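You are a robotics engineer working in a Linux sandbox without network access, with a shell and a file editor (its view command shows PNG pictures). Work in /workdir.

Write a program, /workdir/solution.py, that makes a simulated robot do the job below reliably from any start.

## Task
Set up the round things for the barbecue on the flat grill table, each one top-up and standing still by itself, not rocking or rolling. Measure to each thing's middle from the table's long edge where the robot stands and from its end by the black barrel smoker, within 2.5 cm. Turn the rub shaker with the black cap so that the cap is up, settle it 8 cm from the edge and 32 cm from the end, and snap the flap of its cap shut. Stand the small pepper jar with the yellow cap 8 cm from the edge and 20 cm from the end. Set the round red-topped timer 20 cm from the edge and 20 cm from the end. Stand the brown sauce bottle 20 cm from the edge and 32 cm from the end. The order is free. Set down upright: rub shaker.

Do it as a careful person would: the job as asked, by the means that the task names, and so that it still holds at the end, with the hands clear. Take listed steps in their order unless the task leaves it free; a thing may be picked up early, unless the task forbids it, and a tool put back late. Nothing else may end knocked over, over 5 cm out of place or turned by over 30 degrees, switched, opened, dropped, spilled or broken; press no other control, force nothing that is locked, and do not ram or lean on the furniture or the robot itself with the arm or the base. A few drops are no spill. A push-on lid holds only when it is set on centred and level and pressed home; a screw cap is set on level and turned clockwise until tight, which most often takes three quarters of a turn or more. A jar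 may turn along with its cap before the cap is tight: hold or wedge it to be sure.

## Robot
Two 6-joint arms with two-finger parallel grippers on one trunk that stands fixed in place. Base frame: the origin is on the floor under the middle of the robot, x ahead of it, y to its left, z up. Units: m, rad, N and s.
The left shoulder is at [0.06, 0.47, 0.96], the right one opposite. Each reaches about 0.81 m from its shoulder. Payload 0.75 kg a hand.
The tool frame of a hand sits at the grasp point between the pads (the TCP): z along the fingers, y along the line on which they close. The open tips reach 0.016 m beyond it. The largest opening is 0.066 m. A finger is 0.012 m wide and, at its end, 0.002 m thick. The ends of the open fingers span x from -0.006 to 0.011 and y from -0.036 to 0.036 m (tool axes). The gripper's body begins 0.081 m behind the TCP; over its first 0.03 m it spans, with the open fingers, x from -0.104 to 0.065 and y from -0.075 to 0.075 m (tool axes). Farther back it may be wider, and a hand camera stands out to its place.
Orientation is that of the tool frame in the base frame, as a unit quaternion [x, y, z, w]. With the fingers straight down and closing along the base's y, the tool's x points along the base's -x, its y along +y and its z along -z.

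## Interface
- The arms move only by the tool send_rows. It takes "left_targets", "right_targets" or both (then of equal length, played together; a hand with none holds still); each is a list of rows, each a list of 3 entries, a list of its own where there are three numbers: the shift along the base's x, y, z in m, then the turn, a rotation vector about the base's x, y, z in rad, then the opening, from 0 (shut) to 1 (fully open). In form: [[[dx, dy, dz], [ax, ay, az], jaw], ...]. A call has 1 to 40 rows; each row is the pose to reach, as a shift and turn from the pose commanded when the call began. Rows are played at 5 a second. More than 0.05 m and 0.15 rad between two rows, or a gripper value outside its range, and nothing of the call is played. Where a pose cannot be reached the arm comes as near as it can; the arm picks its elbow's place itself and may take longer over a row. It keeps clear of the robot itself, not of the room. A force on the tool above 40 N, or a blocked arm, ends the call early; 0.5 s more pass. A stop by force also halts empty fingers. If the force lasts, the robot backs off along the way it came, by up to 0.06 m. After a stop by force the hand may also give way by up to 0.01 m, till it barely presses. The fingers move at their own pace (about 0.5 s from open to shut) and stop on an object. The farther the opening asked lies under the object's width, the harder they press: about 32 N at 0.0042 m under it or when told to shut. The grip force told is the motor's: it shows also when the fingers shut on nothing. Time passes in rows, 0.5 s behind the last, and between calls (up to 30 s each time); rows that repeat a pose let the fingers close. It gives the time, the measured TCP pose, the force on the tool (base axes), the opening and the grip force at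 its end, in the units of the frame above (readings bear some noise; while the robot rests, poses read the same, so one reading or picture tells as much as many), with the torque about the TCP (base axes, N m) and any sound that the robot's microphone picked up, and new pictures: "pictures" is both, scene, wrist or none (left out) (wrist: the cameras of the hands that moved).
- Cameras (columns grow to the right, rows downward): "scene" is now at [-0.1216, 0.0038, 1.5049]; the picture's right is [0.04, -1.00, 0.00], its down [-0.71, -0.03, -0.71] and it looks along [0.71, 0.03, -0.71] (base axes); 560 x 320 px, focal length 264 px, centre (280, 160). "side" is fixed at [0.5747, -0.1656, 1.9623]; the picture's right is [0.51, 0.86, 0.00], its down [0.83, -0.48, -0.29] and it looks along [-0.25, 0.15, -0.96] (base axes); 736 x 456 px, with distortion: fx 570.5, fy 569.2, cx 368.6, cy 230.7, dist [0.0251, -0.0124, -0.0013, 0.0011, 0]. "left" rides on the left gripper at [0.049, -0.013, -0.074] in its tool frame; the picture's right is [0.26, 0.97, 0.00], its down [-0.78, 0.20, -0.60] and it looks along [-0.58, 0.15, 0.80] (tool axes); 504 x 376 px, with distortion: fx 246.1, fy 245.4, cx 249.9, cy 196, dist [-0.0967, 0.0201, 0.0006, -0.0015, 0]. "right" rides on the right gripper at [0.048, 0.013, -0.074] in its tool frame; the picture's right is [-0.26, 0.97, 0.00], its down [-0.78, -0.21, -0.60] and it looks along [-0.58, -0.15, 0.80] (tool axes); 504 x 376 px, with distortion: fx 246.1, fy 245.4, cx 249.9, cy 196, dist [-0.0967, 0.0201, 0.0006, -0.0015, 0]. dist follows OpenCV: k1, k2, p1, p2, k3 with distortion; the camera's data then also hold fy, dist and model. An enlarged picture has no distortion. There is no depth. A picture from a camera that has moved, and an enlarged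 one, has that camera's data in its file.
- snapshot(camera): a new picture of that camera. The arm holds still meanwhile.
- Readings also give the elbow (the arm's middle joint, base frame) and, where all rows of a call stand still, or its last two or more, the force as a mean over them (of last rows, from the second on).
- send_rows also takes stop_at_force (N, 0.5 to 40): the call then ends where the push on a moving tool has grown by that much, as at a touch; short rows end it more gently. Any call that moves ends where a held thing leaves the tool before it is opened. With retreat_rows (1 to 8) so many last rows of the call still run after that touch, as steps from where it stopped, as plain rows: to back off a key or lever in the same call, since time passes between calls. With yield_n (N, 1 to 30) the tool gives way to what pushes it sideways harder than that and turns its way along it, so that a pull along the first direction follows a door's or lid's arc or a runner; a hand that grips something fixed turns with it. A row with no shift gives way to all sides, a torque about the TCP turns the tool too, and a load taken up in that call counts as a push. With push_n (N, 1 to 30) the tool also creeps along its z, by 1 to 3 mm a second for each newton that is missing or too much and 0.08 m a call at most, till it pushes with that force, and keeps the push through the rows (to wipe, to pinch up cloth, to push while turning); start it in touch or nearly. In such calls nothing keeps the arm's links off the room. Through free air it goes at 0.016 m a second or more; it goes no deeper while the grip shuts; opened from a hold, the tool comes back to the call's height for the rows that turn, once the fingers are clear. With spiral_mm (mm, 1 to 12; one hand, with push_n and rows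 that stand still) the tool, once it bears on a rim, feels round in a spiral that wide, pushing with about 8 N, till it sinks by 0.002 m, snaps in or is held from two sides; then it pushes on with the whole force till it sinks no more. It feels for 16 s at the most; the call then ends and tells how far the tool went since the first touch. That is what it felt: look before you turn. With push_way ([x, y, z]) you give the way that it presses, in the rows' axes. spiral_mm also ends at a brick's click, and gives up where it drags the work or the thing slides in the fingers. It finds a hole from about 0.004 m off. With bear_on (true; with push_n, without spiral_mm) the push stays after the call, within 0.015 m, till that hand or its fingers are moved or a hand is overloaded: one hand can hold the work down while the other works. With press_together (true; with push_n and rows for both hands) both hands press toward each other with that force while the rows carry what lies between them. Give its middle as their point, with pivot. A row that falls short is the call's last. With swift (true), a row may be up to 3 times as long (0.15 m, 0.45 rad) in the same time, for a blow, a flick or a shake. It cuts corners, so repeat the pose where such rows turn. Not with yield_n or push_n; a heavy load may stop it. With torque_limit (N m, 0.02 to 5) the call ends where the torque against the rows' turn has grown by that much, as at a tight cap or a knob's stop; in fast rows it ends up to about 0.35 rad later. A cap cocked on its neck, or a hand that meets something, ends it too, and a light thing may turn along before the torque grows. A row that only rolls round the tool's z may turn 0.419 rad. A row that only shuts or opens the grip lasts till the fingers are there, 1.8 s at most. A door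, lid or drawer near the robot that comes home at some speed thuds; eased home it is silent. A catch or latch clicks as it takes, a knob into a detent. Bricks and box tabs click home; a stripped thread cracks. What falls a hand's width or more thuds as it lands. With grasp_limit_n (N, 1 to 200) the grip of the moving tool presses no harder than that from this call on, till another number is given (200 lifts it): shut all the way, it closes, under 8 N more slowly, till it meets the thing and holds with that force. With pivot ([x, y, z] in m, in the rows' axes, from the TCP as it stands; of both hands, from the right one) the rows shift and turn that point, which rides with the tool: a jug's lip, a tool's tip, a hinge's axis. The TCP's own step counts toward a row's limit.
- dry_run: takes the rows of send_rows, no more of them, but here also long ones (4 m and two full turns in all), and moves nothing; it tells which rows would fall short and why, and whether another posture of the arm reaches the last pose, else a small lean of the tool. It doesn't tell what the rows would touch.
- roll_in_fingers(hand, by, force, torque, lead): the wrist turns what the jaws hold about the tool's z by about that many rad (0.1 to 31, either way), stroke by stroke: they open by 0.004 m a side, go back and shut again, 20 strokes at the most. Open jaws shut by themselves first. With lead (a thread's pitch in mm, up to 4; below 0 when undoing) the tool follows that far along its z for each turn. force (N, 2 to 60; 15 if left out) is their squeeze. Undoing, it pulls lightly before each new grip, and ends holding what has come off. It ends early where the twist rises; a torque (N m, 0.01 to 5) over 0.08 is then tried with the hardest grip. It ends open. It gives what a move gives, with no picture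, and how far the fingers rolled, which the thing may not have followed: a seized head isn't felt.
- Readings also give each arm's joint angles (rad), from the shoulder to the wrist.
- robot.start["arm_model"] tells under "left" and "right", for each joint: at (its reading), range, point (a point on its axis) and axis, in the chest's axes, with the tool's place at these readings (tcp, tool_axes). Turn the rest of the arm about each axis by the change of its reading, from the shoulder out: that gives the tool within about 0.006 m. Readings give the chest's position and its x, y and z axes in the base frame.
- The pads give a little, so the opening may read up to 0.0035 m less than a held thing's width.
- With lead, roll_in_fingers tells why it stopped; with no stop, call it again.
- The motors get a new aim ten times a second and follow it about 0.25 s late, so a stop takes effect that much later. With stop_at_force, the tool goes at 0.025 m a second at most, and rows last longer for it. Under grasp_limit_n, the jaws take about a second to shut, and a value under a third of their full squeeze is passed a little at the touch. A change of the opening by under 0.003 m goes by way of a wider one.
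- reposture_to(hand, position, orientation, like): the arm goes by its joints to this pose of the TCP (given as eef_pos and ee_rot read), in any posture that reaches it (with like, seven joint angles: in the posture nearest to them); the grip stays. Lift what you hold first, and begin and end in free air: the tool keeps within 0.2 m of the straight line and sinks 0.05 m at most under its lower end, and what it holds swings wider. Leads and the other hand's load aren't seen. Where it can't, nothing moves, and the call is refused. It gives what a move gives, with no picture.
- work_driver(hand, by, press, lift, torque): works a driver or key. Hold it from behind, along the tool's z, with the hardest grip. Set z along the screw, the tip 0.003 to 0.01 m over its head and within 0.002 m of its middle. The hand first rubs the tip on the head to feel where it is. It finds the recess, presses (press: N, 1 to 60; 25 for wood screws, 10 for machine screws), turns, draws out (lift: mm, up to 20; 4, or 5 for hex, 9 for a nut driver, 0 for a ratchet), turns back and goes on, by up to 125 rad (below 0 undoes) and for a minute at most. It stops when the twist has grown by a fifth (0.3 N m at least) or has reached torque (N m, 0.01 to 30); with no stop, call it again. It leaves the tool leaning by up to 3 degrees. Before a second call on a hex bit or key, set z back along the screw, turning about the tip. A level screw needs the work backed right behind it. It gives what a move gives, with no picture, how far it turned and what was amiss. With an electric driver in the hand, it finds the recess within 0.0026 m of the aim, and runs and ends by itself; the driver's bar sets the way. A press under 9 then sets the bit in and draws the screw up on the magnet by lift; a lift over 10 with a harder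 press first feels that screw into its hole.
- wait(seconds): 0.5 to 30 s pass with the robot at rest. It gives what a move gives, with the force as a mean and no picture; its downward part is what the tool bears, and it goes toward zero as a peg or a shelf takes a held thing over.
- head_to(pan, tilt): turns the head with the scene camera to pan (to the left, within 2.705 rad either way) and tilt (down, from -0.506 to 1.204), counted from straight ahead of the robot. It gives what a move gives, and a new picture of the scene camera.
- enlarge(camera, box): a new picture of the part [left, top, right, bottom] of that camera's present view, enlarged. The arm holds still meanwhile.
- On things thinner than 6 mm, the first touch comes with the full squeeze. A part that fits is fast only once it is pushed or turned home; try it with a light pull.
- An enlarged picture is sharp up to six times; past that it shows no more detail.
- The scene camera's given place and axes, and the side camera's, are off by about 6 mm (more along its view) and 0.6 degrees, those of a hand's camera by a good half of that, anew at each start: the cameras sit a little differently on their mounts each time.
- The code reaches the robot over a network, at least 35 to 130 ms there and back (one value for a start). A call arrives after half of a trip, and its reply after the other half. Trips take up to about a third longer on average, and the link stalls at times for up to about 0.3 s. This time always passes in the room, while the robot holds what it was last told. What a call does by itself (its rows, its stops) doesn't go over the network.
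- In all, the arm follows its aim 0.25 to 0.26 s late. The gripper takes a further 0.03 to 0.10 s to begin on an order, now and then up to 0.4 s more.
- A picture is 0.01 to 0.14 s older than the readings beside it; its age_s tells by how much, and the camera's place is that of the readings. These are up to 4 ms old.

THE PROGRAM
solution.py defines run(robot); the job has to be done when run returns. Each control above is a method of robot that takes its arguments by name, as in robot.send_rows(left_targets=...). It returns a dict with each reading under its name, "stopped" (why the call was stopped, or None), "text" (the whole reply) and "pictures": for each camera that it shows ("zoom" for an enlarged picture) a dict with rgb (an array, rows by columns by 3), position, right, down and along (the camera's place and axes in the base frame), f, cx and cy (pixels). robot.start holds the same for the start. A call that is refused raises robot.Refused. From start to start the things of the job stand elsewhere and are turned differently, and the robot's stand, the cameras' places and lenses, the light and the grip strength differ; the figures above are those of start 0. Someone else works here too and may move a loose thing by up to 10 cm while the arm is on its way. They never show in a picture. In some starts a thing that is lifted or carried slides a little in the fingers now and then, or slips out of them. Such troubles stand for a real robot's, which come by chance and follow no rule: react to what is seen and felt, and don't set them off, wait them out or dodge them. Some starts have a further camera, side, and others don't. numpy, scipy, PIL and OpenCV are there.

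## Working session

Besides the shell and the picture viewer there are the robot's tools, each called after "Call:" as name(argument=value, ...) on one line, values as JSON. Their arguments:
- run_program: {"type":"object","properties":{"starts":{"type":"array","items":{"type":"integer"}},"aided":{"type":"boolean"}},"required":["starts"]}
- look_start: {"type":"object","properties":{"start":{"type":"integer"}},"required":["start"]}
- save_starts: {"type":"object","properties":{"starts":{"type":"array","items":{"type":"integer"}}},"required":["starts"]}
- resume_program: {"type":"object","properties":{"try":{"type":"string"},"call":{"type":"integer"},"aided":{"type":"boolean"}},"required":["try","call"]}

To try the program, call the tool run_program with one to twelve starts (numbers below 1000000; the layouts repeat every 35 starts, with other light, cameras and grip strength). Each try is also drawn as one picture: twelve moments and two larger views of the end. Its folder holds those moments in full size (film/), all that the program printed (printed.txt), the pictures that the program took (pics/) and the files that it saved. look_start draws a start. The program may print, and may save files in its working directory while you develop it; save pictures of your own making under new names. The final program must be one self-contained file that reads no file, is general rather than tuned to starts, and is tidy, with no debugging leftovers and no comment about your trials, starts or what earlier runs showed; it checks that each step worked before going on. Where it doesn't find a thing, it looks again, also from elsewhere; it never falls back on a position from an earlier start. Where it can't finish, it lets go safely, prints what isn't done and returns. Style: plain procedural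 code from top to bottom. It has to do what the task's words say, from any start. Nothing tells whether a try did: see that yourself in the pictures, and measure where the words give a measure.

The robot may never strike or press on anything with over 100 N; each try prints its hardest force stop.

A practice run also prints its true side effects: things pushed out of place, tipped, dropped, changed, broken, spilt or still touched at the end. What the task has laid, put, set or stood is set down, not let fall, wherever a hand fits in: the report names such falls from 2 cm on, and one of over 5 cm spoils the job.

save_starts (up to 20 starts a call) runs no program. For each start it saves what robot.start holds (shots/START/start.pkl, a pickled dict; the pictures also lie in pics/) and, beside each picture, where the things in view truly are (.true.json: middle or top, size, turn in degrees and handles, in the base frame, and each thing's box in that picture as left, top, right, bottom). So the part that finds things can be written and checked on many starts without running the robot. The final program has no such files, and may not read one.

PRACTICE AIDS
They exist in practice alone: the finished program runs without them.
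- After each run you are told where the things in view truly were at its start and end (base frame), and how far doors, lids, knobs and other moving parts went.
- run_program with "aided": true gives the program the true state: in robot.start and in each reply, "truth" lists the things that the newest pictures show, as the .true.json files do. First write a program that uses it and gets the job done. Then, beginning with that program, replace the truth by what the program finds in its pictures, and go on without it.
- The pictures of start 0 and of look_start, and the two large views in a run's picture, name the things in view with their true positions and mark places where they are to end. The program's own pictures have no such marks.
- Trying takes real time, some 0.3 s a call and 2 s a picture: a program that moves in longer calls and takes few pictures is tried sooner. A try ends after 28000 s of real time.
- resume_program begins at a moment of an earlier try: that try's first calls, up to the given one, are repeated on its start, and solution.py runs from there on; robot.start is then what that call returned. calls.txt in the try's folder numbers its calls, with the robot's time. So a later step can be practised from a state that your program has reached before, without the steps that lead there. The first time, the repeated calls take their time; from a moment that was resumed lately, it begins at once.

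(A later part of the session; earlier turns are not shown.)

```bash
cd /workdir/dev; wc -l p*.py hooks.py; cat p1_head.py p2_vision.py
```

```text
   72 p1_head.py
  301 p2_vision.py
  149 p3_motion.py
  200 p4_plan.py
  142 p5_look.py
  115 p6_handle.py
   19 p8_run.py
   19 prof.py
   71 hooks.py
 1088 total
"""Stand the rub shaker, pepper jar, timer and sauce bottle on their places on the grill table.

The head camera finds the table's corner and the things, a hand camera guides each grasp, each
thing is carried low and lowered until the table bears it, and the shaker's flap is pushed shut.
Poses of things are (foot, axis): the middle of the underside and the direction towards the top.
Lengths are in metres, angles in radians.
"""
import itertools

import cv2
import numpy as np
from scipy.spatial.transform import Rotation

UP = np.array([0.0, 0.0, 1.0])
TABLE_Z = 0.80
RIM = 0.037  # width of the table's rim, from its edge to the dark seam

# Distance of each thing's place from the table's long edge and from its end.
PLACES = {"shaker": (0.08, 0.32), "jar": (0.08, 0.20), "timer": (0.20, 0.20), "bottle": (0.20, 0.32)}

# Each thing is a solid of revolution: height, radius, and the colour from there to the next row.
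PROFILES = {
    "shaker": [(0, 0, "tan"), (0, 0.024, "tan"), (0.003, 0.0265, "label"), (0.1135, 0.0265, "black"),
               (0.1136, 0.0275, "black"), (0.1365, 0.0275, "black"), (0.1365, 0, "black")],
    "jar": [(0, 0, "grey"), (0, 0.020, "grey"), (0.003, 0.0213, "grey"), (0.074, 0.0213, "grey"),
            (0.081, 0.017, "grey"), (0.085, 0.017, "yellow"), (0.0851, 0.0193, "yellow"),
            (0.1015, 0.0193, "yellow"), (0.103, 0.0178, "yellow"), (0.103, 0, "yellow")],
    "timer": [(0, 0, "grey"), (0, 0.029, "grey"), (0.003, 0.031, "grey"), (0.0345, 0.031, "pale"),
              (0.0495, 0.0305, "red"), (0.056, 0.0285, "red"), (0.061, 0.023, "red"),
              (0.063, 0.017, "red"), (0.063, 0, "red")],
    "bottle": [(0, 0, "brown"), (0, 0.026, "brown"), (0.005, 0.030, "brown"), (0.028, 0.030, "any"),
               (0.120, 0.030, "brown"), (0.135, 0.0295, "brown"), (0.155, 0.0265, "brown"),
               (0.169, 0.021, "cream"), (0.193, 0.021, "cream"), (0.194, 0.020, "cream"),
               (0.194, 0, "cream")],
}
COLOURS = ("red", "yellow", "brown", "cream", "black", "tan", "label", "pale", "grey", "any")
KEY_COLOUR = {"shaker": "black", "jar": "yellow", "timer": "red", "bottle": "brown"}
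HEIGHT = {name: rows[-1][0] for name, rows in PROFILES.items()}
RADIUS = {name: max(row[1] for row in rows) for name, rows in PROFILES.items()}

# Outline of one open finger as the hand camera sees it, in the tool frame; the other is its mirror.
FINGER = np.array([[0.017, 0.0533, -0.025], [0.0085, 0.0335, 0.018],
                   [-0.0013, 0.033, 0.017], [-0.0165, 0.0372, -0.025]])


# ---------------------------------------------------------------- geometry

def unit(v):
    return v / np.maximum(np.linalg.norm(v, axis=-1, keepdims=True), 1e-12)


def dot(a, b):
    return np.sum(a * b, axis=-1, keepdims=True)


def turn(vector):
    return Rotation.from_rotvec(vector).as_matrix()


def turn_between(start, end):
    """Rotation vector that takes the frame start to the frame end."""
    return Rotation.from_matrix(end @ np.swapaxes(start, -1, -2)).as_rotvec()


def heading(angle):
    return np.stack([np.cos(angle), np.sin(angle), np.zeros_like(angle)], axis=-1)


def ramp(x, zero, one):
    return np.clip((x - zero) / (one - zero), 0, 1)


# ---------------------------------------------------------------- pictures

def colour_maps(rgb):
    """How well each pixel fits each of COLOURS, from 0 to 1."""
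    hue, sat, val = cv2.split(cv2.cvtColor(cv2.GaussianBlur(rgb, (0, 0), 0.8), cv2.COLOR_RGB2HSV))
    val = val / np.clip(np.median(val) / 0.45, 0.6, 1.3)

    def tone(middle, full, none):
        return ramp(np.abs((hue - middle + 180) % 360 - 180), none, full)

    tan = tone(36, 16, 28) * ramp(sat, 0.06, 0.14) * ramp(val, 0.2, 0.35)
    green = tone(160, 25, 45) * ramp(sat, 0.15, 0.3) * ramp(val, 0.1, 0.2)
    maps = {
        "red": tone(357, 12, 22) * ramp(sat, 0.3, 0.45) * ramp(val, 0.22, 0.4),
        "yellow": tone(48, 8, 14) * ramp(sat, 0.33, 0.5) * ramp(val, 0.2, 0.35),
        "brown": tone(6, 15, 27) * ramp(sat, 0.17, 0.33) * ramp(val, 0.8, 0.58),
        "cream": tone(43, 17, 30) * ramp(sat, 0.04, 0.12) * ramp(sat, 0.62, 0.5) * ramp(val, 0.5, 0.68),
        "black": ramp(val, 0.4, 0.24) * ramp(sat * val, 0.11, 0.06),
        "tan": tan,
        "label": np.maximum(tan, green),
        "pale": ramp(sat, 0.35, 0.2) * ramp(val, 0.25, 0.5),
        "grey": ramp(sat * val, 0.2, 0.12),
        "any": np.ones_like(val),
    }
    return np.dstack([maps[colour] for colour in COLOURS])


def make_view(picture):
    """A picture without distortion, with its colour maps and its camera."""
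    centre = np.array([picture["cx"], picture["cy"]]) - 0.5
    rgb = np.asarray(picture["rgb"], np.float32) / 255
    if picture.get("dist") is not None:
        lens = np.array([[picture["f"], 0, centre[0]], [0, picture["fy"], centre[1]], [0, 0, 1]])
        ideal = lens.copy()
        ideal[1, 1] = picture["f"]
        rgb = cv2.undistort(rgb, lens, np.array(picture["dist"], float), None, ideal)
    return {"rgb": rgb, "colours": colour_maps(rgb), "free": np.ones(rgb.shape[:2], np.uint8),
            "eye": np.array(picture["position"], float), "f": picture["f"], "centre": centre,
            "axes": np.array([picture["right"], picture["down"], picture["along"]], float)}


def project(view, points):
    local = (points - view["eye"]) @ view["axes"].T
    return view["centre"] + view["f"] * local[..., :2] / np.maximum(local[..., 2:], 0.01)


def lookup(view, pixels):
    """Row and column of the pixels, and whether the picture shows the room there."""
    rows, columns = view["free"].shape
    u, v = np.rint(pixels[..., 0]).astype(int), np.rint(pixels[..., 1]).astype(int)
    inside = (u > 0) & (u < columns - 1) & (v > 0) & (v < rows - 1)
    u, v = np.clip(u, 0, columns - 1), np.clip(v, 0, rows - 1)
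    return v, u, inside & (view["free"][v, u] > 0)


def sample(image, pixels):
    pixels = pixels.astype(np.float32)
    return cv2.remap(image, pixels[..., 0], pixels[..., 1], cv2.INTER_LINEAR,
                     borderMode=cv2.BORDER_REPLICATE)


def bands_of(name):
    """Heights and radii of the profile, and each band's colour, length and outward normal."""
    z, r = np.array([row[:2] for row in PROFILES[name]], float).T
    colour = np.array([COLOURS.index(row[2]) for row in PROFILES[name][:-1]])
    length = np.hypot(np.diff(z), np.diff(r))
    return z, r, colour, length, np.diff(z) / length, -np.diff(r) / length


def likeness(view, name, feet, axes):
    """How well the picture's colours fit the thing at each of these poses, from 0 to 1."""
    z, r, colour, length, radial, axial = bands_of(name)
    feet, axes = feet[:, None], axes[:, None]
    to_eye = view["eye"] - feet
    front = unit(to_eye - dot(to_eye, axes) * axes)
    side = np.cross(axes, front)
    log_score, total = np.zeros(len(feet)), np.zeros(len(feet))
    for c in set(colour) - {COLOURS.index("any")}:
        spots = [(k, t, angle) for k in np.flatnonzero((colour == c) & (length > 0.004))
                 for t in ((0.1, 0.37, 0.63, 0.9) if length[k] > 0.04 else (0.25, 0.75))
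                 for angle in ((-0.95, 0, 0.95) if radial[k] > 0.6 else (-2.3, -0.8, 0.8, 2.3))]
        k, t, angle = np.array(spots).T
        k = k.astype(int)
        level = feet + (z[k] + t * (z[k + 1] - z[k]))[:, None] * axes
        radius = (r[k] + t * (r[k + 1] - r[k]))[:, None]
        outward = np.cos(angle)[:, None] * front + np.sin(angle)[:, None] * side
        points = level + radius * outward
        normals = radial[k, None] * outward + axial[k, None] * axes
        facing = np.maximum(dot(normals, unit(view["eye"] - points))[..., 0] - 0.1, 0) * length[k] ** 0.5
        v, u, shown = lookup(view, project(view, points))
        seen = (facing * shown).sum(1)
        fit = (view["colours"][v, u, c] * facing * shown).sum(1) / (seen + 1e-9)
        key = COLOURS[c] == KEY_COLOUR[name]
        if key or COLOURS[c] in ("cream", "label"):
            beside = level + (radius.max() + 0.006) * np.sign(angle)[:, None] * side
            beyond = feet + (HEIGHT[name] + 0.008) * axes - 0.9 * radius.max() * front
            v, u, shown = lookup(view, project(view, np.hstack([beside[:, angle != 0], beyond])))
            around = (view["colours"][v, u, c] * shown).sum(1) / (shown.sum(1) + 1e-9)
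            fit *= 1 - (0.9 if key else 0.4) * around
        share = np.minimum(seen / (facing.sum(1) + 1e-9) / 0.6, 1)
        fit = fit * share + (1 - share) * (0.1 if key else 0.4)
        weight = (2 if key else 1) * np.minimum(facing.sum(1) / 0.05, 1)
        log_score += weight * np.log(fit + 0.02)
        total += weight
    return np.exp(log_score / np.maximum(total, 1e-9))


def outline(name, foot, axis, eye):
    """The thing's visible edges: points, tangents, ways across, colours before and behind."""
    z, r, colour, length, radial, axial = bands_of(name)
    height = (eye - foot) @ axis
    front = unit(eye - foot - height * axis)
    side, distance = np.cross(axis, front), (eye - foot) @ front
    limit = (radial * r[:-1] - axial * (height - z[:-1])) / (radial * distance + 1e-12)
    nothing, edges = COLOURS.index("any"), []

    def ways(k, angle):
        outward = np.cos(angle) * front + np.sin(angle) * side
        return outward, radial[k] * axis - axial[k] * outward, radial[k] * outward + axial[k] * axis

    for k in np.flatnonzero((np.abs(limit) < 0.95) & (length > 0.003)):
        for angle in np.arccos(limit[k]) * np.array([1, -1]):
            outward, along, normal = ways(k, angle)
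            for t in np.arange(0.002, length[k], 0.003):
                edges.append((foot + z[k] * axis + r[k] * outward + t * along, along, normal,
                              colour[k], nothing))
    for j in range(1, len(z) - 1):
        convex = radial[j - 1] * axial[j] > radial[j] * axial[j - 1]
        for angle in np.arange(-np.pi, np.pi, 0.003 / r[j]):
            below, above = np.cos(angle) > limit[j - 1:j + 1]
            if below and above and colour[j - 1] != colour[j] and nothing not in colour[j - 1:j + 1]:
                k, sign, behind = j - 1, 1, colour[j]
            elif below != above and convex:
                k, sign, behind = j - below, 1 if below else -1, nothing
            else:
                continue
            outward, along, normal = ways(k, angle)
            edges.append((foot + z[j] * axis + r[j] * outward, np.cross(axis, outward),
                          sign * along + 0.3 * normal * (behind == nothing), colour[k], behind))
    return [np.array(column) for column in zip(*edges)]


def edge_evidence(view, edges, pivot, reach):
    """Search across each edge: the offsets tried, the evidence at each, and how the edges move."""
    points, tangents, across, before, behind = edges
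    pixels = project(view, points)
    normals = unit(project(view, points + 1e-4 * tangents) - pixels) @ [[0, -1], [1, 0]]
    normals *= np.sign(dot(normals, project(view, points + 1e-4 * across) - pixels))
    offsets = np.arange(-2 * reach - 5, 2 * reach + 6) / 2
    lines = pixels[:, None] + offsets[:, None] * normals[:, None]
    rgb = sample(cv2.GaussianBlur(view["rgb"], (0, 0), 0.7), lines)
    step = np.linalg.norm(rgb[:, 7:-3] - rgb[:, 3:-7], axis=2)
    v, u, shown = lookup(view, lines)
    change = view["colours"][v, u, before[:, None]] - view["colours"][v, u, behind[:, None]]
    evidence = step / (step + 0.15) * (0.3 + 0.7 * np.clip(change[:, :-10] - change[:, 10:], -0.3, 1))
    evidence *= shown[:, :-10] & shown[:, 10:]
    depth = (points - view["eye"]) @ view["axes"][2]
    slope = np.hstack([normals * view["f"], -dot(normals, pixels - view["centre"])])
    shift = slope / depth[:, None] @ view["axes"]
    return offsets[5:-5], evidence, np.hstack([shift, np.cross(points - pivot, shift)]), shown[:, 2 * reach + 5]


def edge_step(offsets, evidence, motion, moved, spread):
    """The small shift and turn that brings the edges onto their evidence, within the given spread."""
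    near = evidence * np.exp(-0.5 * (offsets / offsets[-1]) ** 2)
    best = near.argmax(1)
    peak = np.clip(evidence - 0.85 * evidence[np.arange(len(best)), best, None], 0, None)
    peak *= np.abs(offsets - offsets[best, None]) <= 1.5
    found = (peak * offsets).sum(1) / (peak.sum(1) + 1e-9)
    step = np.zeros(6)
    for scale in np.maximum(offsets[-1] * np.array([1, 0.5, 0.3, 0.2, 0.2]), 0.5):
        weight = near.max(1) / (1 + ((found - motion @ step) / scale) ** 2) / scale ** 2
        step = np.linalg.solve(motion.T * weight @ motion + np.diag(spread ** -2.0),
                               motion.T * weight @ found - moved / spread ** 2)
    return step


def refine(view, name, foot, axis, spread):
    """Fit the thing's edges to the picture; gives foot, axis and the mean evidence of the edges."""
    moved, arm = np.zeros(6), 0.7 * HEIGHT[name]
    pixel = np.linalg.norm(foot + arm * axis - view["eye"]) / view["f"]
    for reach in (0.007, 0.005, 0.003, 0.002, 0.001, 0.001):
        pivot = foot + arm * axis
        offsets, evidence, motion, shown = edge_evidence(
            view, outline(name, foot, axis, view["eye"]), pivot, int(max(reach / pixel, 2)))
        step = edge_step(offsets, evidence, motion, moved, np.array(spread))
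        moved += step
        axis = turn(step[3:]) @ axis
        foot = pivot + step[:3] - arm * axis
    return foot, axis, evidence[:, np.abs(offsets) <= 1].max(1).sum() / max(shown.sum(), 0.4 * len(shown))


def best_fit(view, name, feet, axes, spread, tries=3):
    """Refine the likeliest of these poses and give the best as (score, foot, axis)."""
    scores = np.concatenate([likeness(view, name, feet[i:i + 4000], axes[i:i + 4000])
                             for i in range(0, len(feet), 4000)])
    fits = []
    for _ in range(tries):
        i = scores.argmax()
        if fits and scores[i] < 0.6 * first:
            break
        first = first if fits else scores[i]
        foot, axis, support = refine(view, name, feet[i], axes[i], spread)
        fits.append((np.sqrt(likeness(view, name, foot[None], axis[None])[0] * support), foot, axis))
        scores[np.linalg.norm(feet - feet[i], axis=1) + 0.03 * np.linalg.norm(axes - axes[i], axis=1) < 0.016] = 0
    return max(fits, key=lambda fit: fit[0])


def find_on_table(view, name, low, high, lying):
    """Search between the corners low and high for the thing, standing or lying."""
    spacing = 0.008 if lying else 0.004
    grid = np.mgrid[low[0]:high[0]:spacing, low[1]:high[1]:spacing].reshape(2, -1).T
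    z, _, colour, length, _, _ = bands_of(name)
    key = COLOURS.index(KEY_COLOUR[name])
    band = np.flatnonzero((colour == key) & (length > 0.004))[-2]
    level = (z[band] + z[band + 1]) / 2
    marks = np.c_[grid, np.full(len(grid), TABLE_Z + (RADIUS[name] + 0.004 if lying else level))]
    v, u, shown = lookup(view, project(view, marks))
    marks = marks[shown & (cv2.blur(view["colours"][..., key], (7, 7))[v, u] > 0.3)]
    if len(marks) == 0:
        return 0.0, None, None
    ways = heading(np.arange(0, 2 * np.pi, np.pi / 16)) if lying else UP[None]
    axes = np.tile(ways, (len(marks), 1))
    feet = np.repeat(marks, len(ways), axis=0) - level * axes
    spread = [0.02, 0.02, 0.002, 0.02, 0.02, 0.2] if lying else [0.02, 0.02, 0.0001, 0.003, 0.003, 0.003]
    return best_fit(view, name, feet, axes, spread)


def find_near(view, name, foot, axis, reach):
    """Search a hand camera's picture for the thing around the pose where it is expected."""
    steps = np.linspace(-reach, reach, 13)
    feet = foot + np.stack(np.meshgrid(steps, steps, steps), axis=-1).reshape(-1, 3)
    return best_fit(view, name, feet, np.tile(axis, (len(feet), 1)), [0.02, 0.02, 0.02, 0.05, 0.05, 0.05])


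def finger_edges():
    """The edges of both open fingers in the tool frame, in the form that outline gives."""
    edges = []
    for mirror in (np.array([1, 1, 1]), np.array([1, -1, 1])):
        corners = FINGER * mirror
        for a, b in zip(corners, corners[1:]):
            for t in np.linspace(0.12, 0.88, 10):
                edges.append((a + t * (b - a), unit(b - a), unit((a + b) / 2 - corners.mean(0)),
                              COLOURS.index("black"), COLOURS.index("any")))
    return [np.array(column) for column in zip(*edges)]


def fit_mount(view):
    """Correct a hand camera's place and axes, given in the tool frame, by where it sees the fingers."""
    view, edges, moved = dict(view), finger_edges(), np.zeros(6)
    for reach in (20, 14, 8, 4, 2, 2):
        offsets, evidence, motion, _ = edge_evidence(view, edges, view["eye"], reach)
        step = edge_step(offsets, evidence, motion, moved, np.array([0.004] * 3 + [0.004] * 3))
        moved += step
        view["eye"], view["axes"] = view["eye"] - step[:3], view["axes"] @ turn(step[3:])
    return view["eye"], view["axes"], evidence[:, np.abs(offsets) <= 1].max(1).mean()


def hide_fingers(view, opening):
    """Mark the fingers in a hand camera's view that is given in the tool frame."""
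    for mirror in ([1, 1, 1], [1, -1, 1]):
        a, b, c, d = project(view, (FINGER - [0, FINGER[2, 1] - opening / 2, 0]) * mirror)
        shape = np.array([b + 5 * (a - b), b, c, c + 5 * (d - c)]).astype(np.int32)
        cv2.fillPoly(view["free"], [shape], 0)
    view["free"] = cv2.erode(view["free"], np.ones((5, 5), np.uint8))


def from_above(view, xs, ys, height=TABLE_Z):
    """The picture laid on the table's plane, rows along x and columns along y, and where it is seen."""
    x, y = np.meshgrid(xs, ys, indexing="ij")
    pixels = project(view, np.dstack([x, y, np.full_like(x, height)]))
    return sample(view["rgb"], pixels), lookup(view, pixels)[2]


def find_rim(view, starts, inward, stretch, slants):
    """Find the table's border as a fall in brightness with the dark seam one rim's width inside.

    Tries lines that lie starts along inward, turned by slants, over the given stretch across it.
    Gives the strength, a point on the border and the direction into the table.
    """
    grey, best = view["rgb"].mean(2), (0.0, None, None)
    width, along = int(round(RIM / 0.001)), np.array([inward[1], inward[0], 0.0])
    depths, spots = np.arange(starts[0] - 0.01, starts[1] + RIM + 0.01, 0.001), np.arange(*stretch, 0.004)
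    for slant in slants:
        points = (depths[:, None, None] + slant * (spots - spots.mean())[:, None]) * inward
        pixels = project(view, points + spots[:, None] * along + TABLE_Z * UP)
        shown = lookup(view, pixels)[2]
        level = np.log(sample(grey, pixels) + 0.03)
        i = np.arange(8, len(depths) - width - 8)
        seam = np.minimum(level[i + width - 6], level[i + width + 6]) - level[i + width]
        fall = level[i + 3] - level[i - 4]
        usable = shown[i] & shown[i + width]
        seam = (np.clip(seam, -0.15, 0.15) * usable).mean(1)
        fall = (np.clip(fall, -0.25, 0.25) * usable).mean(1)
        strength = np.maximum(seam, 0) * np.sqrt(np.maximum(fall, 0))
        if strength.max() > best[0]:
            point = depths[i[strength.argmax()]] * inward + spots.mean() * along + TABLE_Z * UP
            best = (strength.max(), point, unit(inward - slant * along))
    return best
```

```bash
cd /workdir/dev; cat p3_motion.py p4_plan.py
```

```text
# ---------------------------------------------------------------- the arms
# Both arms are described by the right arm's joint directions; MIRROR converts the readings.

HANDS = ("left", "right")
SHOULDER = {"left": np.array([0.06, 0.47, 0.96]), "right": np.array([0.06, -0.47, 0.96])}
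MIRROR = {"left": np.array([-1, 1, 1, -1, 1, -1]), "right": np.ones(6)}
UPPER_ARM, FOREARM, WRIST_TO_TCP = np.array([0.0596, 0.0, 0.3]), 0.3, 0.2
JOINT_LOW = np.array([-2.0, -1.6, 0.45, -2.9, 0.22, -2.95])
JOINT_HIGH = np.array([2.0, 1.15, 2.8, 2.9, 2.12, 2.95])
PARKED = np.array([0.0, -0.337, 1.585, 0.0, 1.9, 0.0])
FRICTION = np.array([0.003, 0.0155, 0.0065, 0.004, 0.005, 0.002])  # how far a moving joint trails


def euler(order, angles):
    flat = np.reshape(angles, (-1, len(order)))
    return Rotation.from_euler(order, flat).as_matrix().reshape(np.shape(angles)[:-1] + (3, 3))


def arm_pose(hand, joints):
    """TCP, tool frame and elbow for these joint angles."""
    elbow = SHOULDER[hand] + euler("ZY", joints[..., :2]) @ UPPER_ARM
    forearm = euler("ZY", np.stack([joints[..., 0], joints[..., 1] + joints[..., 2]], axis=-1))
    frame = forearm @ euler("ZYZ", joints[..., 3:])
    return elbow + FOREARM * forearm[..., 2] + WRIST_TO_TCP * frame[..., 2], frame, elbow


def joints_for(hand, tcp, frame):
    """Joint angles for these tool poses, with the elbow up and the wrist bent down."""
    wrist = tcp - WRIST_TO_TCP * frame[..., 2] - SHOULDER[hand]
    upper, crook = np.linalg.norm(UPPER_ARM), np.arctan2(UPPER_ARM[0], UPPER_ARM[2])
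    bend = np.arccos(np.clip((dot(wrist, wrist)[..., 0] - upper ** 2 - FOREARM ** 2)
                             / (2 * upper * FOREARM), -1, 1))
    swing = np.arctan2(wrist[..., 1], wrist[..., 0])
    lean = (np.arctan2(np.hypot(wrist[..., 0], wrist[..., 1]), wrist[..., 2])
            - np.arctan2(FOREARM * np.sin(bend), upper + FOREARM * np.cos(bend)))
    m = np.swapaxes(euler("ZY", np.stack([swing, lean + bend], axis=-1)), -1, -2) @ frame
    return np.stack([swing, lean - crook, bend + crook, np.arctan2(m[..., 1, 2], m[..., 0, 2]),
                     np.arccos(np.clip(m[..., 2, 2], -1, 1)), np.arctan2(m[..., 2, 1], -m[..., 2, 0])], axis=-1)


def read_pose(state, hand):
    reply = state["reply"]
    return np.array(reply[hand + "_eef_pos"]), Rotation.from_quat(reply[hand + "_ee_rot"]).as_matrix()


def read_joints(state, hand):
    return np.delete(state["reply"][hand + "_joint angles"], 2) * MIRROR[hand]


def send_poses(robot, state, hand, tcps, frames, jaw, options):
    """Play tool poses as rows, the first being the pose commanded now; tells whether all were played."""
    poses = [(tcps[0], frames[0])]
    for tcp, frame in zip(tcps[1:], frames[1:]):
        last, shift, spin = poses[-1], tcp - poses[-1][0], turn_between(poses[-1][1], frame)
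        count = int(max(np.linalg.norm(shift) / 0.045, np.linalg.norm(spin) / 0.14)) + 1
        poses += [(last[0] + shift * t, turn(spin * t) @ last[1]) for t in np.arange(1, count + 1) / count]
    while len(poses) > 1:
        rows = [[(tcp - poses[0][0]).tolist(), turn_between(poses[0][1], frame).tolist(), jaw]
                for tcp, frame in poses[1:41]]
        rows = list(itertools.takewhile(lambda row: np.linalg.norm(row[1]) < 2.8, rows))
        state["reply"] = robot.send_rows(**{hand + "_targets": rows}, **options)
        if state["reply"]["stopped"]:
            return False
        poses = poses[len(rows):]
    return True


def follow(robot, state, hand, path, pace=0.03, **options):
    """Move through these joint angles, at most pace a row, leading each joint by its friction."""
    path = np.vstack([read_joints(state, hand), path])
    tcps, frames, _ = arm_pose(hand, path)
    effort = np.max([np.linalg.norm(np.diff(tcps, axis=0), axis=1) / pace,
                     np.linalg.norm(turn_between(frames[:-1], frames[1:]), axis=1) / min(4.5 * pace, 0.12),
                     np.abs(np.diff(path, axis=0)).max(1) / 0.16], axis=0)
    progress = np.concatenate([[0], np.cumsum(effort + 1e-6)])
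    count = int(progress[-1]) + 3
    row = np.arange(count)
    times = np.concatenate([[0], np.cumsum(np.minimum(np.minimum(row + 1, count - row) / 3, 1))])
    times = np.append(times, times[-1]) * progress[-1] / times[-1]
    path = np.stack([np.interp(times, progress, joint) for joint in path.T], axis=1)
    leads = [state["lead"][hand]]
    for step in np.diff(path, axis=0):
        leads.append(np.clip(leads[-1] + 6 * step, -FRICTION, FRICTION))
    tcps, frames, _ = arm_pose(hand, path + leads)
    played = send_poses(robot, state, hand, tcps, frames, state["jaw"][hand], options)
    short = (path[-1] - read_joints(state, hand)) * played
    state["lead"][hand] = np.clip(leads[-1] + short, -FRICTION, FRICTION)
    return played


def straight(hand, tcp, frame, end_tcp, end_frame, count=10):
    """Joint angles along the straight line between two tool poses, without the first."""
    t = np.linspace(0, 1, count + 1)[1:, None]
    return joints_for(hand, tcp + t * (end_tcp - tcp), turn(t * turn_between(frame, end_frame)) @ frame)


def move_to(robot, state, hand, tcp, frame, pace=0.02, within=None, **options):
    """Move straight to a pose; with within, go on until the reading lies that near."""
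    for _ in range(3):
        if not follow(robot, state, hand, straight(hand, *read_pose(state, hand), tcp, frame), pace, **options):
            return False
        if within is None or np.linalg.norm(read_pose(state, hand)[0] - tcp) < within:
            break
    return np.linalg.norm(read_pose(state, hand)[0] - tcp) < 0.03


def set_jaw(robot, state, hand, jaw, rows=2):
    """Open or shut the fingers evenly over so many rows; gives the opening read."""
    steps = list(np.linspace(state["jaw"][hand], jaw, rows + 1)[1:]) + [jaw, jaw]
    state["reply"] = robot.send_rows(**{hand + "_targets": [[[0, 0, 0], [0, 0, 0], float(s)] for s in steps]})
    state["jaw"][hand] = jaw
    return state["reply"][hand + "_width"]


def overhead(hand, tcp, frame):
    """Joint angles that hold the hand as it is, high above the table and drawn in if need be."""
    inward = unit((SHOULDER[hand] - tcp + WRIST_TO_TCP * frame[:, 2]) * [1, 1, 0])
    top = np.array([tcp[0], tcp[1], max(tcp[2], TABLE_Z + 0.29)])
    joints = joints_for(hand, top + np.arange(0, 0.2, 0.01)[:, None] * inward, frame)
    return joints[np.argmax(joints[:, 2] > 0.6)]


def swing(start, end):
    """Joint angles on the way between two postures, leaning back halfway to stay high."""
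    t = np.linspace(0, 1, 25)[1:, None]
    return start + t * (end - start) - np.sin(np.pi * t) * [0, min(0.25, np.abs(end - start).max() / 4), 0, 0, 0, 0]


def way_down(hand, tcp, frame):
    """Joint angles from overhead down to this pose."""
    top = overhead(hand, tcp, frame)
    return np.vstack([top, straight(hand, arm_pose(hand, top)[0], frame, tcp, frame)])


def reach_for(robot, state, hand, tcp, frame):
    """Go from high up over the things and down to this pose."""
    down = way_down(hand, tcp, frame)
    return follow(robot, state, hand, np.vstack([swing(read_joints(state, hand), down[0]), down[1:]]), 0.035)


def park(robot, state, hand):
    """Take the hand up and out of the head camera's way."""
    for _ in range(3):
        if np.abs(read_joints(state, hand) - PARKED).max() < 0.15:
            break
        up = way_down(hand, *read_pose(state, hand))[::-1][1:]
        follow(robot, state, hand, np.vstack([up, swing(up[-1], PARKED)]), 0.035)


# ---------------------------------------------------------------- planning

# Height on the thing's axis at which it is held, and the fingers' slants that suit it.
GRIP = {"shaker": 0.072, "jar": 0.060, "timer": 0.026, "bottle": 0.156}
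SLANTS = {"shaker": (0.55, 0.4, 0.7), "jar": (0.85, 0.7, 1.0, 0.55, 1.15),
          "timer": (0.95, 0.8, 1.1, 1.25, 0.68), "bottle": (0.65, 0.5, 0.8, 0.95, 0.35)}
LYING_SLANTS = (0.4, 0.25, 0.1, 0.55)
LOOKS = (0.14, 0.08, 0.047)  # distances before the grasp at which the hand camera looks
BACK_OFF = 0.065
CLUTTER_HEIGHT = 0.03

# Balls that cover the open hand: x, y, z in the tool frame and radius. The fingers come first.
FINGER_BALLS = [(x, y * side, z, r) for side in (1, -1) for x, y, z, r in (
    (0.003, 0.035, 0.011, 0.006), (0.002, 0.040, -0.005, 0.011),
    (0.0, 0.046, -0.026, 0.018), (0.0, 0.053, -0.052, 0.024))]
BODY_BALLS = [(0, y, -0.1, 0.028) for y in (-0.055, -0.02, 0.02, 0.055)] + [
    (0, 0.056, -0.078, 0.025), (0, -0.056, -0.078, 0.025), (0.05, 0.011, -0.08, 0.016),
    (0.05, -0.011, -0.08, 0.016), (-0.045, 0, -0.115, 0.025), (-0.078, 0, -0.108, 0.032),
    (0, 0, -0.145, 0.035), (0, 0, -0.2, 0.035)]
HAND_BALLS = np.array(FINGER_BALLS + BODY_BALLS)


def standing(pose):
    return pose[1][2] > 0.8


def gap_to_thing(name, pose, points):
    along = dot(points - pose[0], pose[1])
    across = np.linalg.norm(points - pose[0] - along * pose[1], axis=-1)
    height = HEIGHT[name] + (0.02 if name == "shaker" else 0)
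    return np.hypot(np.maximum(across - RADIUS[name], 0),
                    np.maximum(np.abs(along[..., 0] - height / 2) - height / 2, 0))


def gap_to_clutter(table, points):
    """Level distance to whatever else lies on the table."""
    cells = np.rint((points[..., :2] - table["clutter_origin"]) / 0.004).astype(int)
    cells = np.clip(cells, 0, np.array(table["clutter"].shape) - 1)
    return table["clutter"][cells[..., 0], cells[..., 1]]


def crowding(gaps, wanted, least):
    """Cost of the narrowest gap in each path: none beyond wanted, endless under least."""
    gap = gaps.reshape(len(gaps), -1).min(1)
    return np.where(gap < least, np.inf, (np.maximum(wanted - gap, 0) / wanted) ** 2)


def path_cost(table, things, hand, paths, own=None, load=None):
    """How awkward or crowded each path of joint angles is. The fingers may touch the thing own;
    load holds the balls of a carried thing."""
    tcps, frames, elbows = arm_pose(hand, paths)
    balls = HAND_BALLS if load is None else np.vstack([HAND_BALLS, load])
    wrists = tcps - WRIST_TO_TCP * frames[..., 2]
    forearm = wrists[:, :, None] + np.array([0.17, 0.34, 0.5])[:, None] * (elbows - wrists)[:, :, None]
    points = np.concatenate([tcps[:, :, None] + balls[:, :3] @ np.swapaxes(frames, -1, -2), forearm], axis=2)
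    radii = np.append(balls[:, 3], [0.037] * 3)
    cost = np.zeros(len(paths))
    for name, pose in things.items():
        gaps = gap_to_thing(name, pose, points) - radii
        if name == own:
            cost += crowding(gaps[..., len(FINGER_BALLS):], 0.012, 0.002)
        else:
            cost += 6 * crowding(gaps, 0.03, 0.003)
    heights = points[..., 2] - TABLE_Z
    cost += crowding(heights - radii, 0.008, 0.002)
    clutter = np.hypot(gap_to_clutter(table, points), np.maximum(heights - CLUTTER_HEIGHT, 0)) - radii
    cost += 0.6 * crowding(clutter, 0.012, -np.inf)
    cost += crowding(np.maximum(points[..., 0] - 0.19, heights - 0.04) - radii, 0.015, 0.003)
    cost += crowding(np.minimum(paths - JOINT_LOW, JOINT_HIGH - paths), 0.15, 0) * 0.6
    cost += crowding(1 - np.abs(np.diff(paths, axis=1)), 0.5, 0)
    return cost + 0.05 * np.abs(paths[..., 3]).max(1)


def grasp_frames(axis, ways, slant, flip):
    """Tool frames that come at an axis along ways, slanted towards the thing's foot."""
    z = np.cos(slant) * ways - np.sin(slant) * axis
    y = flip * np.cross(axis, ways)
    return np.stack([np.cross(y, z), y, z], axis=-1)


def backing_paths(hand, tcp, frames, distance):
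    """For each frame, the joint angles from tcp back along the fingers, and a little way up."""
    backs = np.linspace(0, distance, 6)[:, None]
    tcps = np.concatenate([tcp - backs * frames[:, None, :, 2],
                           tcp - distance * frames[:, None, :, 2] + 0.04 * UP], axis=1)
    return joints_for(hand, tcps, frames[:, None])


def load_balls(name, foot, axis):
    """Small balls around a held thing whose foot and axis are given in the tool frame."""
    across = unit(np.cross(axis, [0, 1, 0]))
    angles = np.arange(8)[:, None] * np.pi / 4
    ring = RADIUS[name] * (np.cos(angles) * across + np.sin(angles) * np.cross(axis, across))
    points = (foot + np.linspace(0, HEIGHT[name], 4)[:, None, None] * axis + ring).reshape(-1, 3)
    return np.c_[points, np.zeros(len(points))]


def plan_carry(table, others, hand, load, start, end):
    """The cheapest low way between two tool poses for a held thing: (cost, joint angles)."""
    t = np.linspace(0, 1, 21)[:, None]
    frames = turn(t * turn_between(start[1], end[1])) @ start[1]
    hang = -(frames[:, 2] @ load[:, :3].T).min(1)
    aside = unit(np.cross(UP, end[0] - start[0]))
    options = list(itertools.product((0.025, 0.042, 0.08, 0.125, 0.165, 0.22), (0, -0.05, 0.05, -0.1, 0.1, -0.16, 0.16)))
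    paths = []
    for lift, bow in options:
        tcps = start[0] + t * (end[0] - start[0]) + bow * np.sin(np.pi * t) * aside
        tcps[:, 2] = TABLE_Z + lift + hang
        paths.append(joints_for(hand, tcps, frames))
    costs = path_cost(table, others, hand, np.array(paths), load=load)
    costs += [8 * lift + 2 * (lift > 0.05) + 2 * abs(bow) for lift, bow in options]
    return costs.min(), paths[costs.argmin()]


def plan_move(table, things, name, spot):
    """The cheapest way to stand a thing on spot, or None."""
    foot, axis = things[name]
    others = {other: pose for other, pose in things.items() if other != name}
    around = heading(np.arange(0, 2 * np.pi, np.pi / 18))
    if standing(things[name]):
        ways, slants, flips, bias = around, SLANTS[name], (1,), np.zeros(len(around))
    else:
        rolls = np.array([0, -0.2, 0.2, -0.4, 0.4])
        ways = turn(rolls[:, None] * axis) @ unit(axis * axis[2] - UP)
        slants, flips, bias = LYING_SLANTS, (1, -1), 3 * rolls ** 2
    start, end = foot + GRIP[name] * axis, spot + GRIP[name] * UP
    pairs = []
    for hand, slant, flip in itertools.product(HANDS, slants, flips):
        picks, puts = grasp_frames(axis, ways, slant, flip), grasp_frames(UP, around, slant, flip)
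        pick_costs = path_cost(table, things, hand, backing_paths(hand, start, picks, LOOKS[0]), name) + bias
        if np.isinf(pick_costs.min()):
            continue
        put_costs = path_cost(table, {**others, name: (spot, UP)}, hand,
                              backing_paths(hand, end, puts, BACK_OFF), name)
        twist = np.arccos(np.clip(ways @ around.T, -1, 1))
        costs = pick_costs[:, None] + put_costs + 0.1 * twist + 0.6 * abs(slant - slants[0])
        pairs += [(costs[i, j], hand, picks[i], puts[j])
                  for i in np.argsort(costs.min(1))[:3] for j in np.argsort(costs[i])[:3]]
    best = None
    for cost, hand, pick, put in sorted(pairs, key=lambda pair: pair[0])[:30]:
        if cost + 0.25 >= (best["cost"] if best else np.inf):
            break
        load = load_balls(name, pick.T @ (foot - start), pick.T @ axis)
        cost += plan_carry(table, others, hand, load, (start, pick), (end, put))[0]
        cost += path_cost(table, things, hand, way_down(hand, start - LOOKS[0] * pick[:, 2], pick)[None])[0]
        if cost < (best["cost"] if best else np.inf):
            best = {"cost": cost, "name": name, "spot": spot, "hand": hand, "pick": pick, "put": put}
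    return best


def place_of(table, name):
    from_edge, from_end = PLACES[name]
    return table["corner"] + from_edge * table["inward"] + from_end * table["lengthwise"]


def is_free(things, name, spot, room):
    return all(gap_to_thing(other, pose, spot + 0.02 * UP) > RADIUS[name] + room
               for other, pose in things.items() if other != name)


def plan_order(table, things, names):
    """The first move of the cheapest order for these things, or None if none can go to its place."""
    known = {}

    def cheapest(done):
        if done not in known:
            scene = {**things, **{name: (place_of(table, name), UP) for name in done}}
            known[done] = (20.0 * (len(names) - len(done)), None)
            for name in names:
                if name in done or not is_free(scene, name, place_of(table, name), 0.012):
                    continue
                move = plan_move(table, scene, name, place_of(table, name))
                if move and move["cost"] + cheapest(done | {name})[0] < known[done][0] - 0.1:
                    known[done] = (move["cost"] + cheapest(done | {name})[0], move)
                    if known[done][0] < 1.3 * (len(names) - len(done)):
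                        break
        return known[done]

    return cheapest(frozenset())[1]


def plan_aside(table, things, names):
    """A move to a bare spot from which one of the things can then reach its place, or None."""
    spots = [table["corner"] + a * table["inward"] + b * table["lengthwise"]
             for a in np.arange(0.08, 0.42, 0.055) for b in np.arange(0.09, 0.6, 0.055)]
    moves = []
    for name, spot in itertools.product(names, spots):
        taken = {other: (place_of(table, other), UP) for other in PLACES}
        if (gap_to_clutter(table, spot) < RADIUS[name] + 0.015 or np.linalg.norm(spot - things[name][0]) < 0.05
                or not is_free(things, name, spot, 0.04) or not is_free(taken, name, spot, 0.02)):
            continue
        move = plan_move(table, things, name, spot)
        onward = move and plan_order(table, {**things, name: (spot, UP)}, names)
        if onward:
            moves.append((move["cost"] + onward["cost"], move))
            if moves[-1][0] < 3 or len(moves) > 5:
                break
    return min(moves, key=lambda pair: pair[0])[1] if moves else None
```

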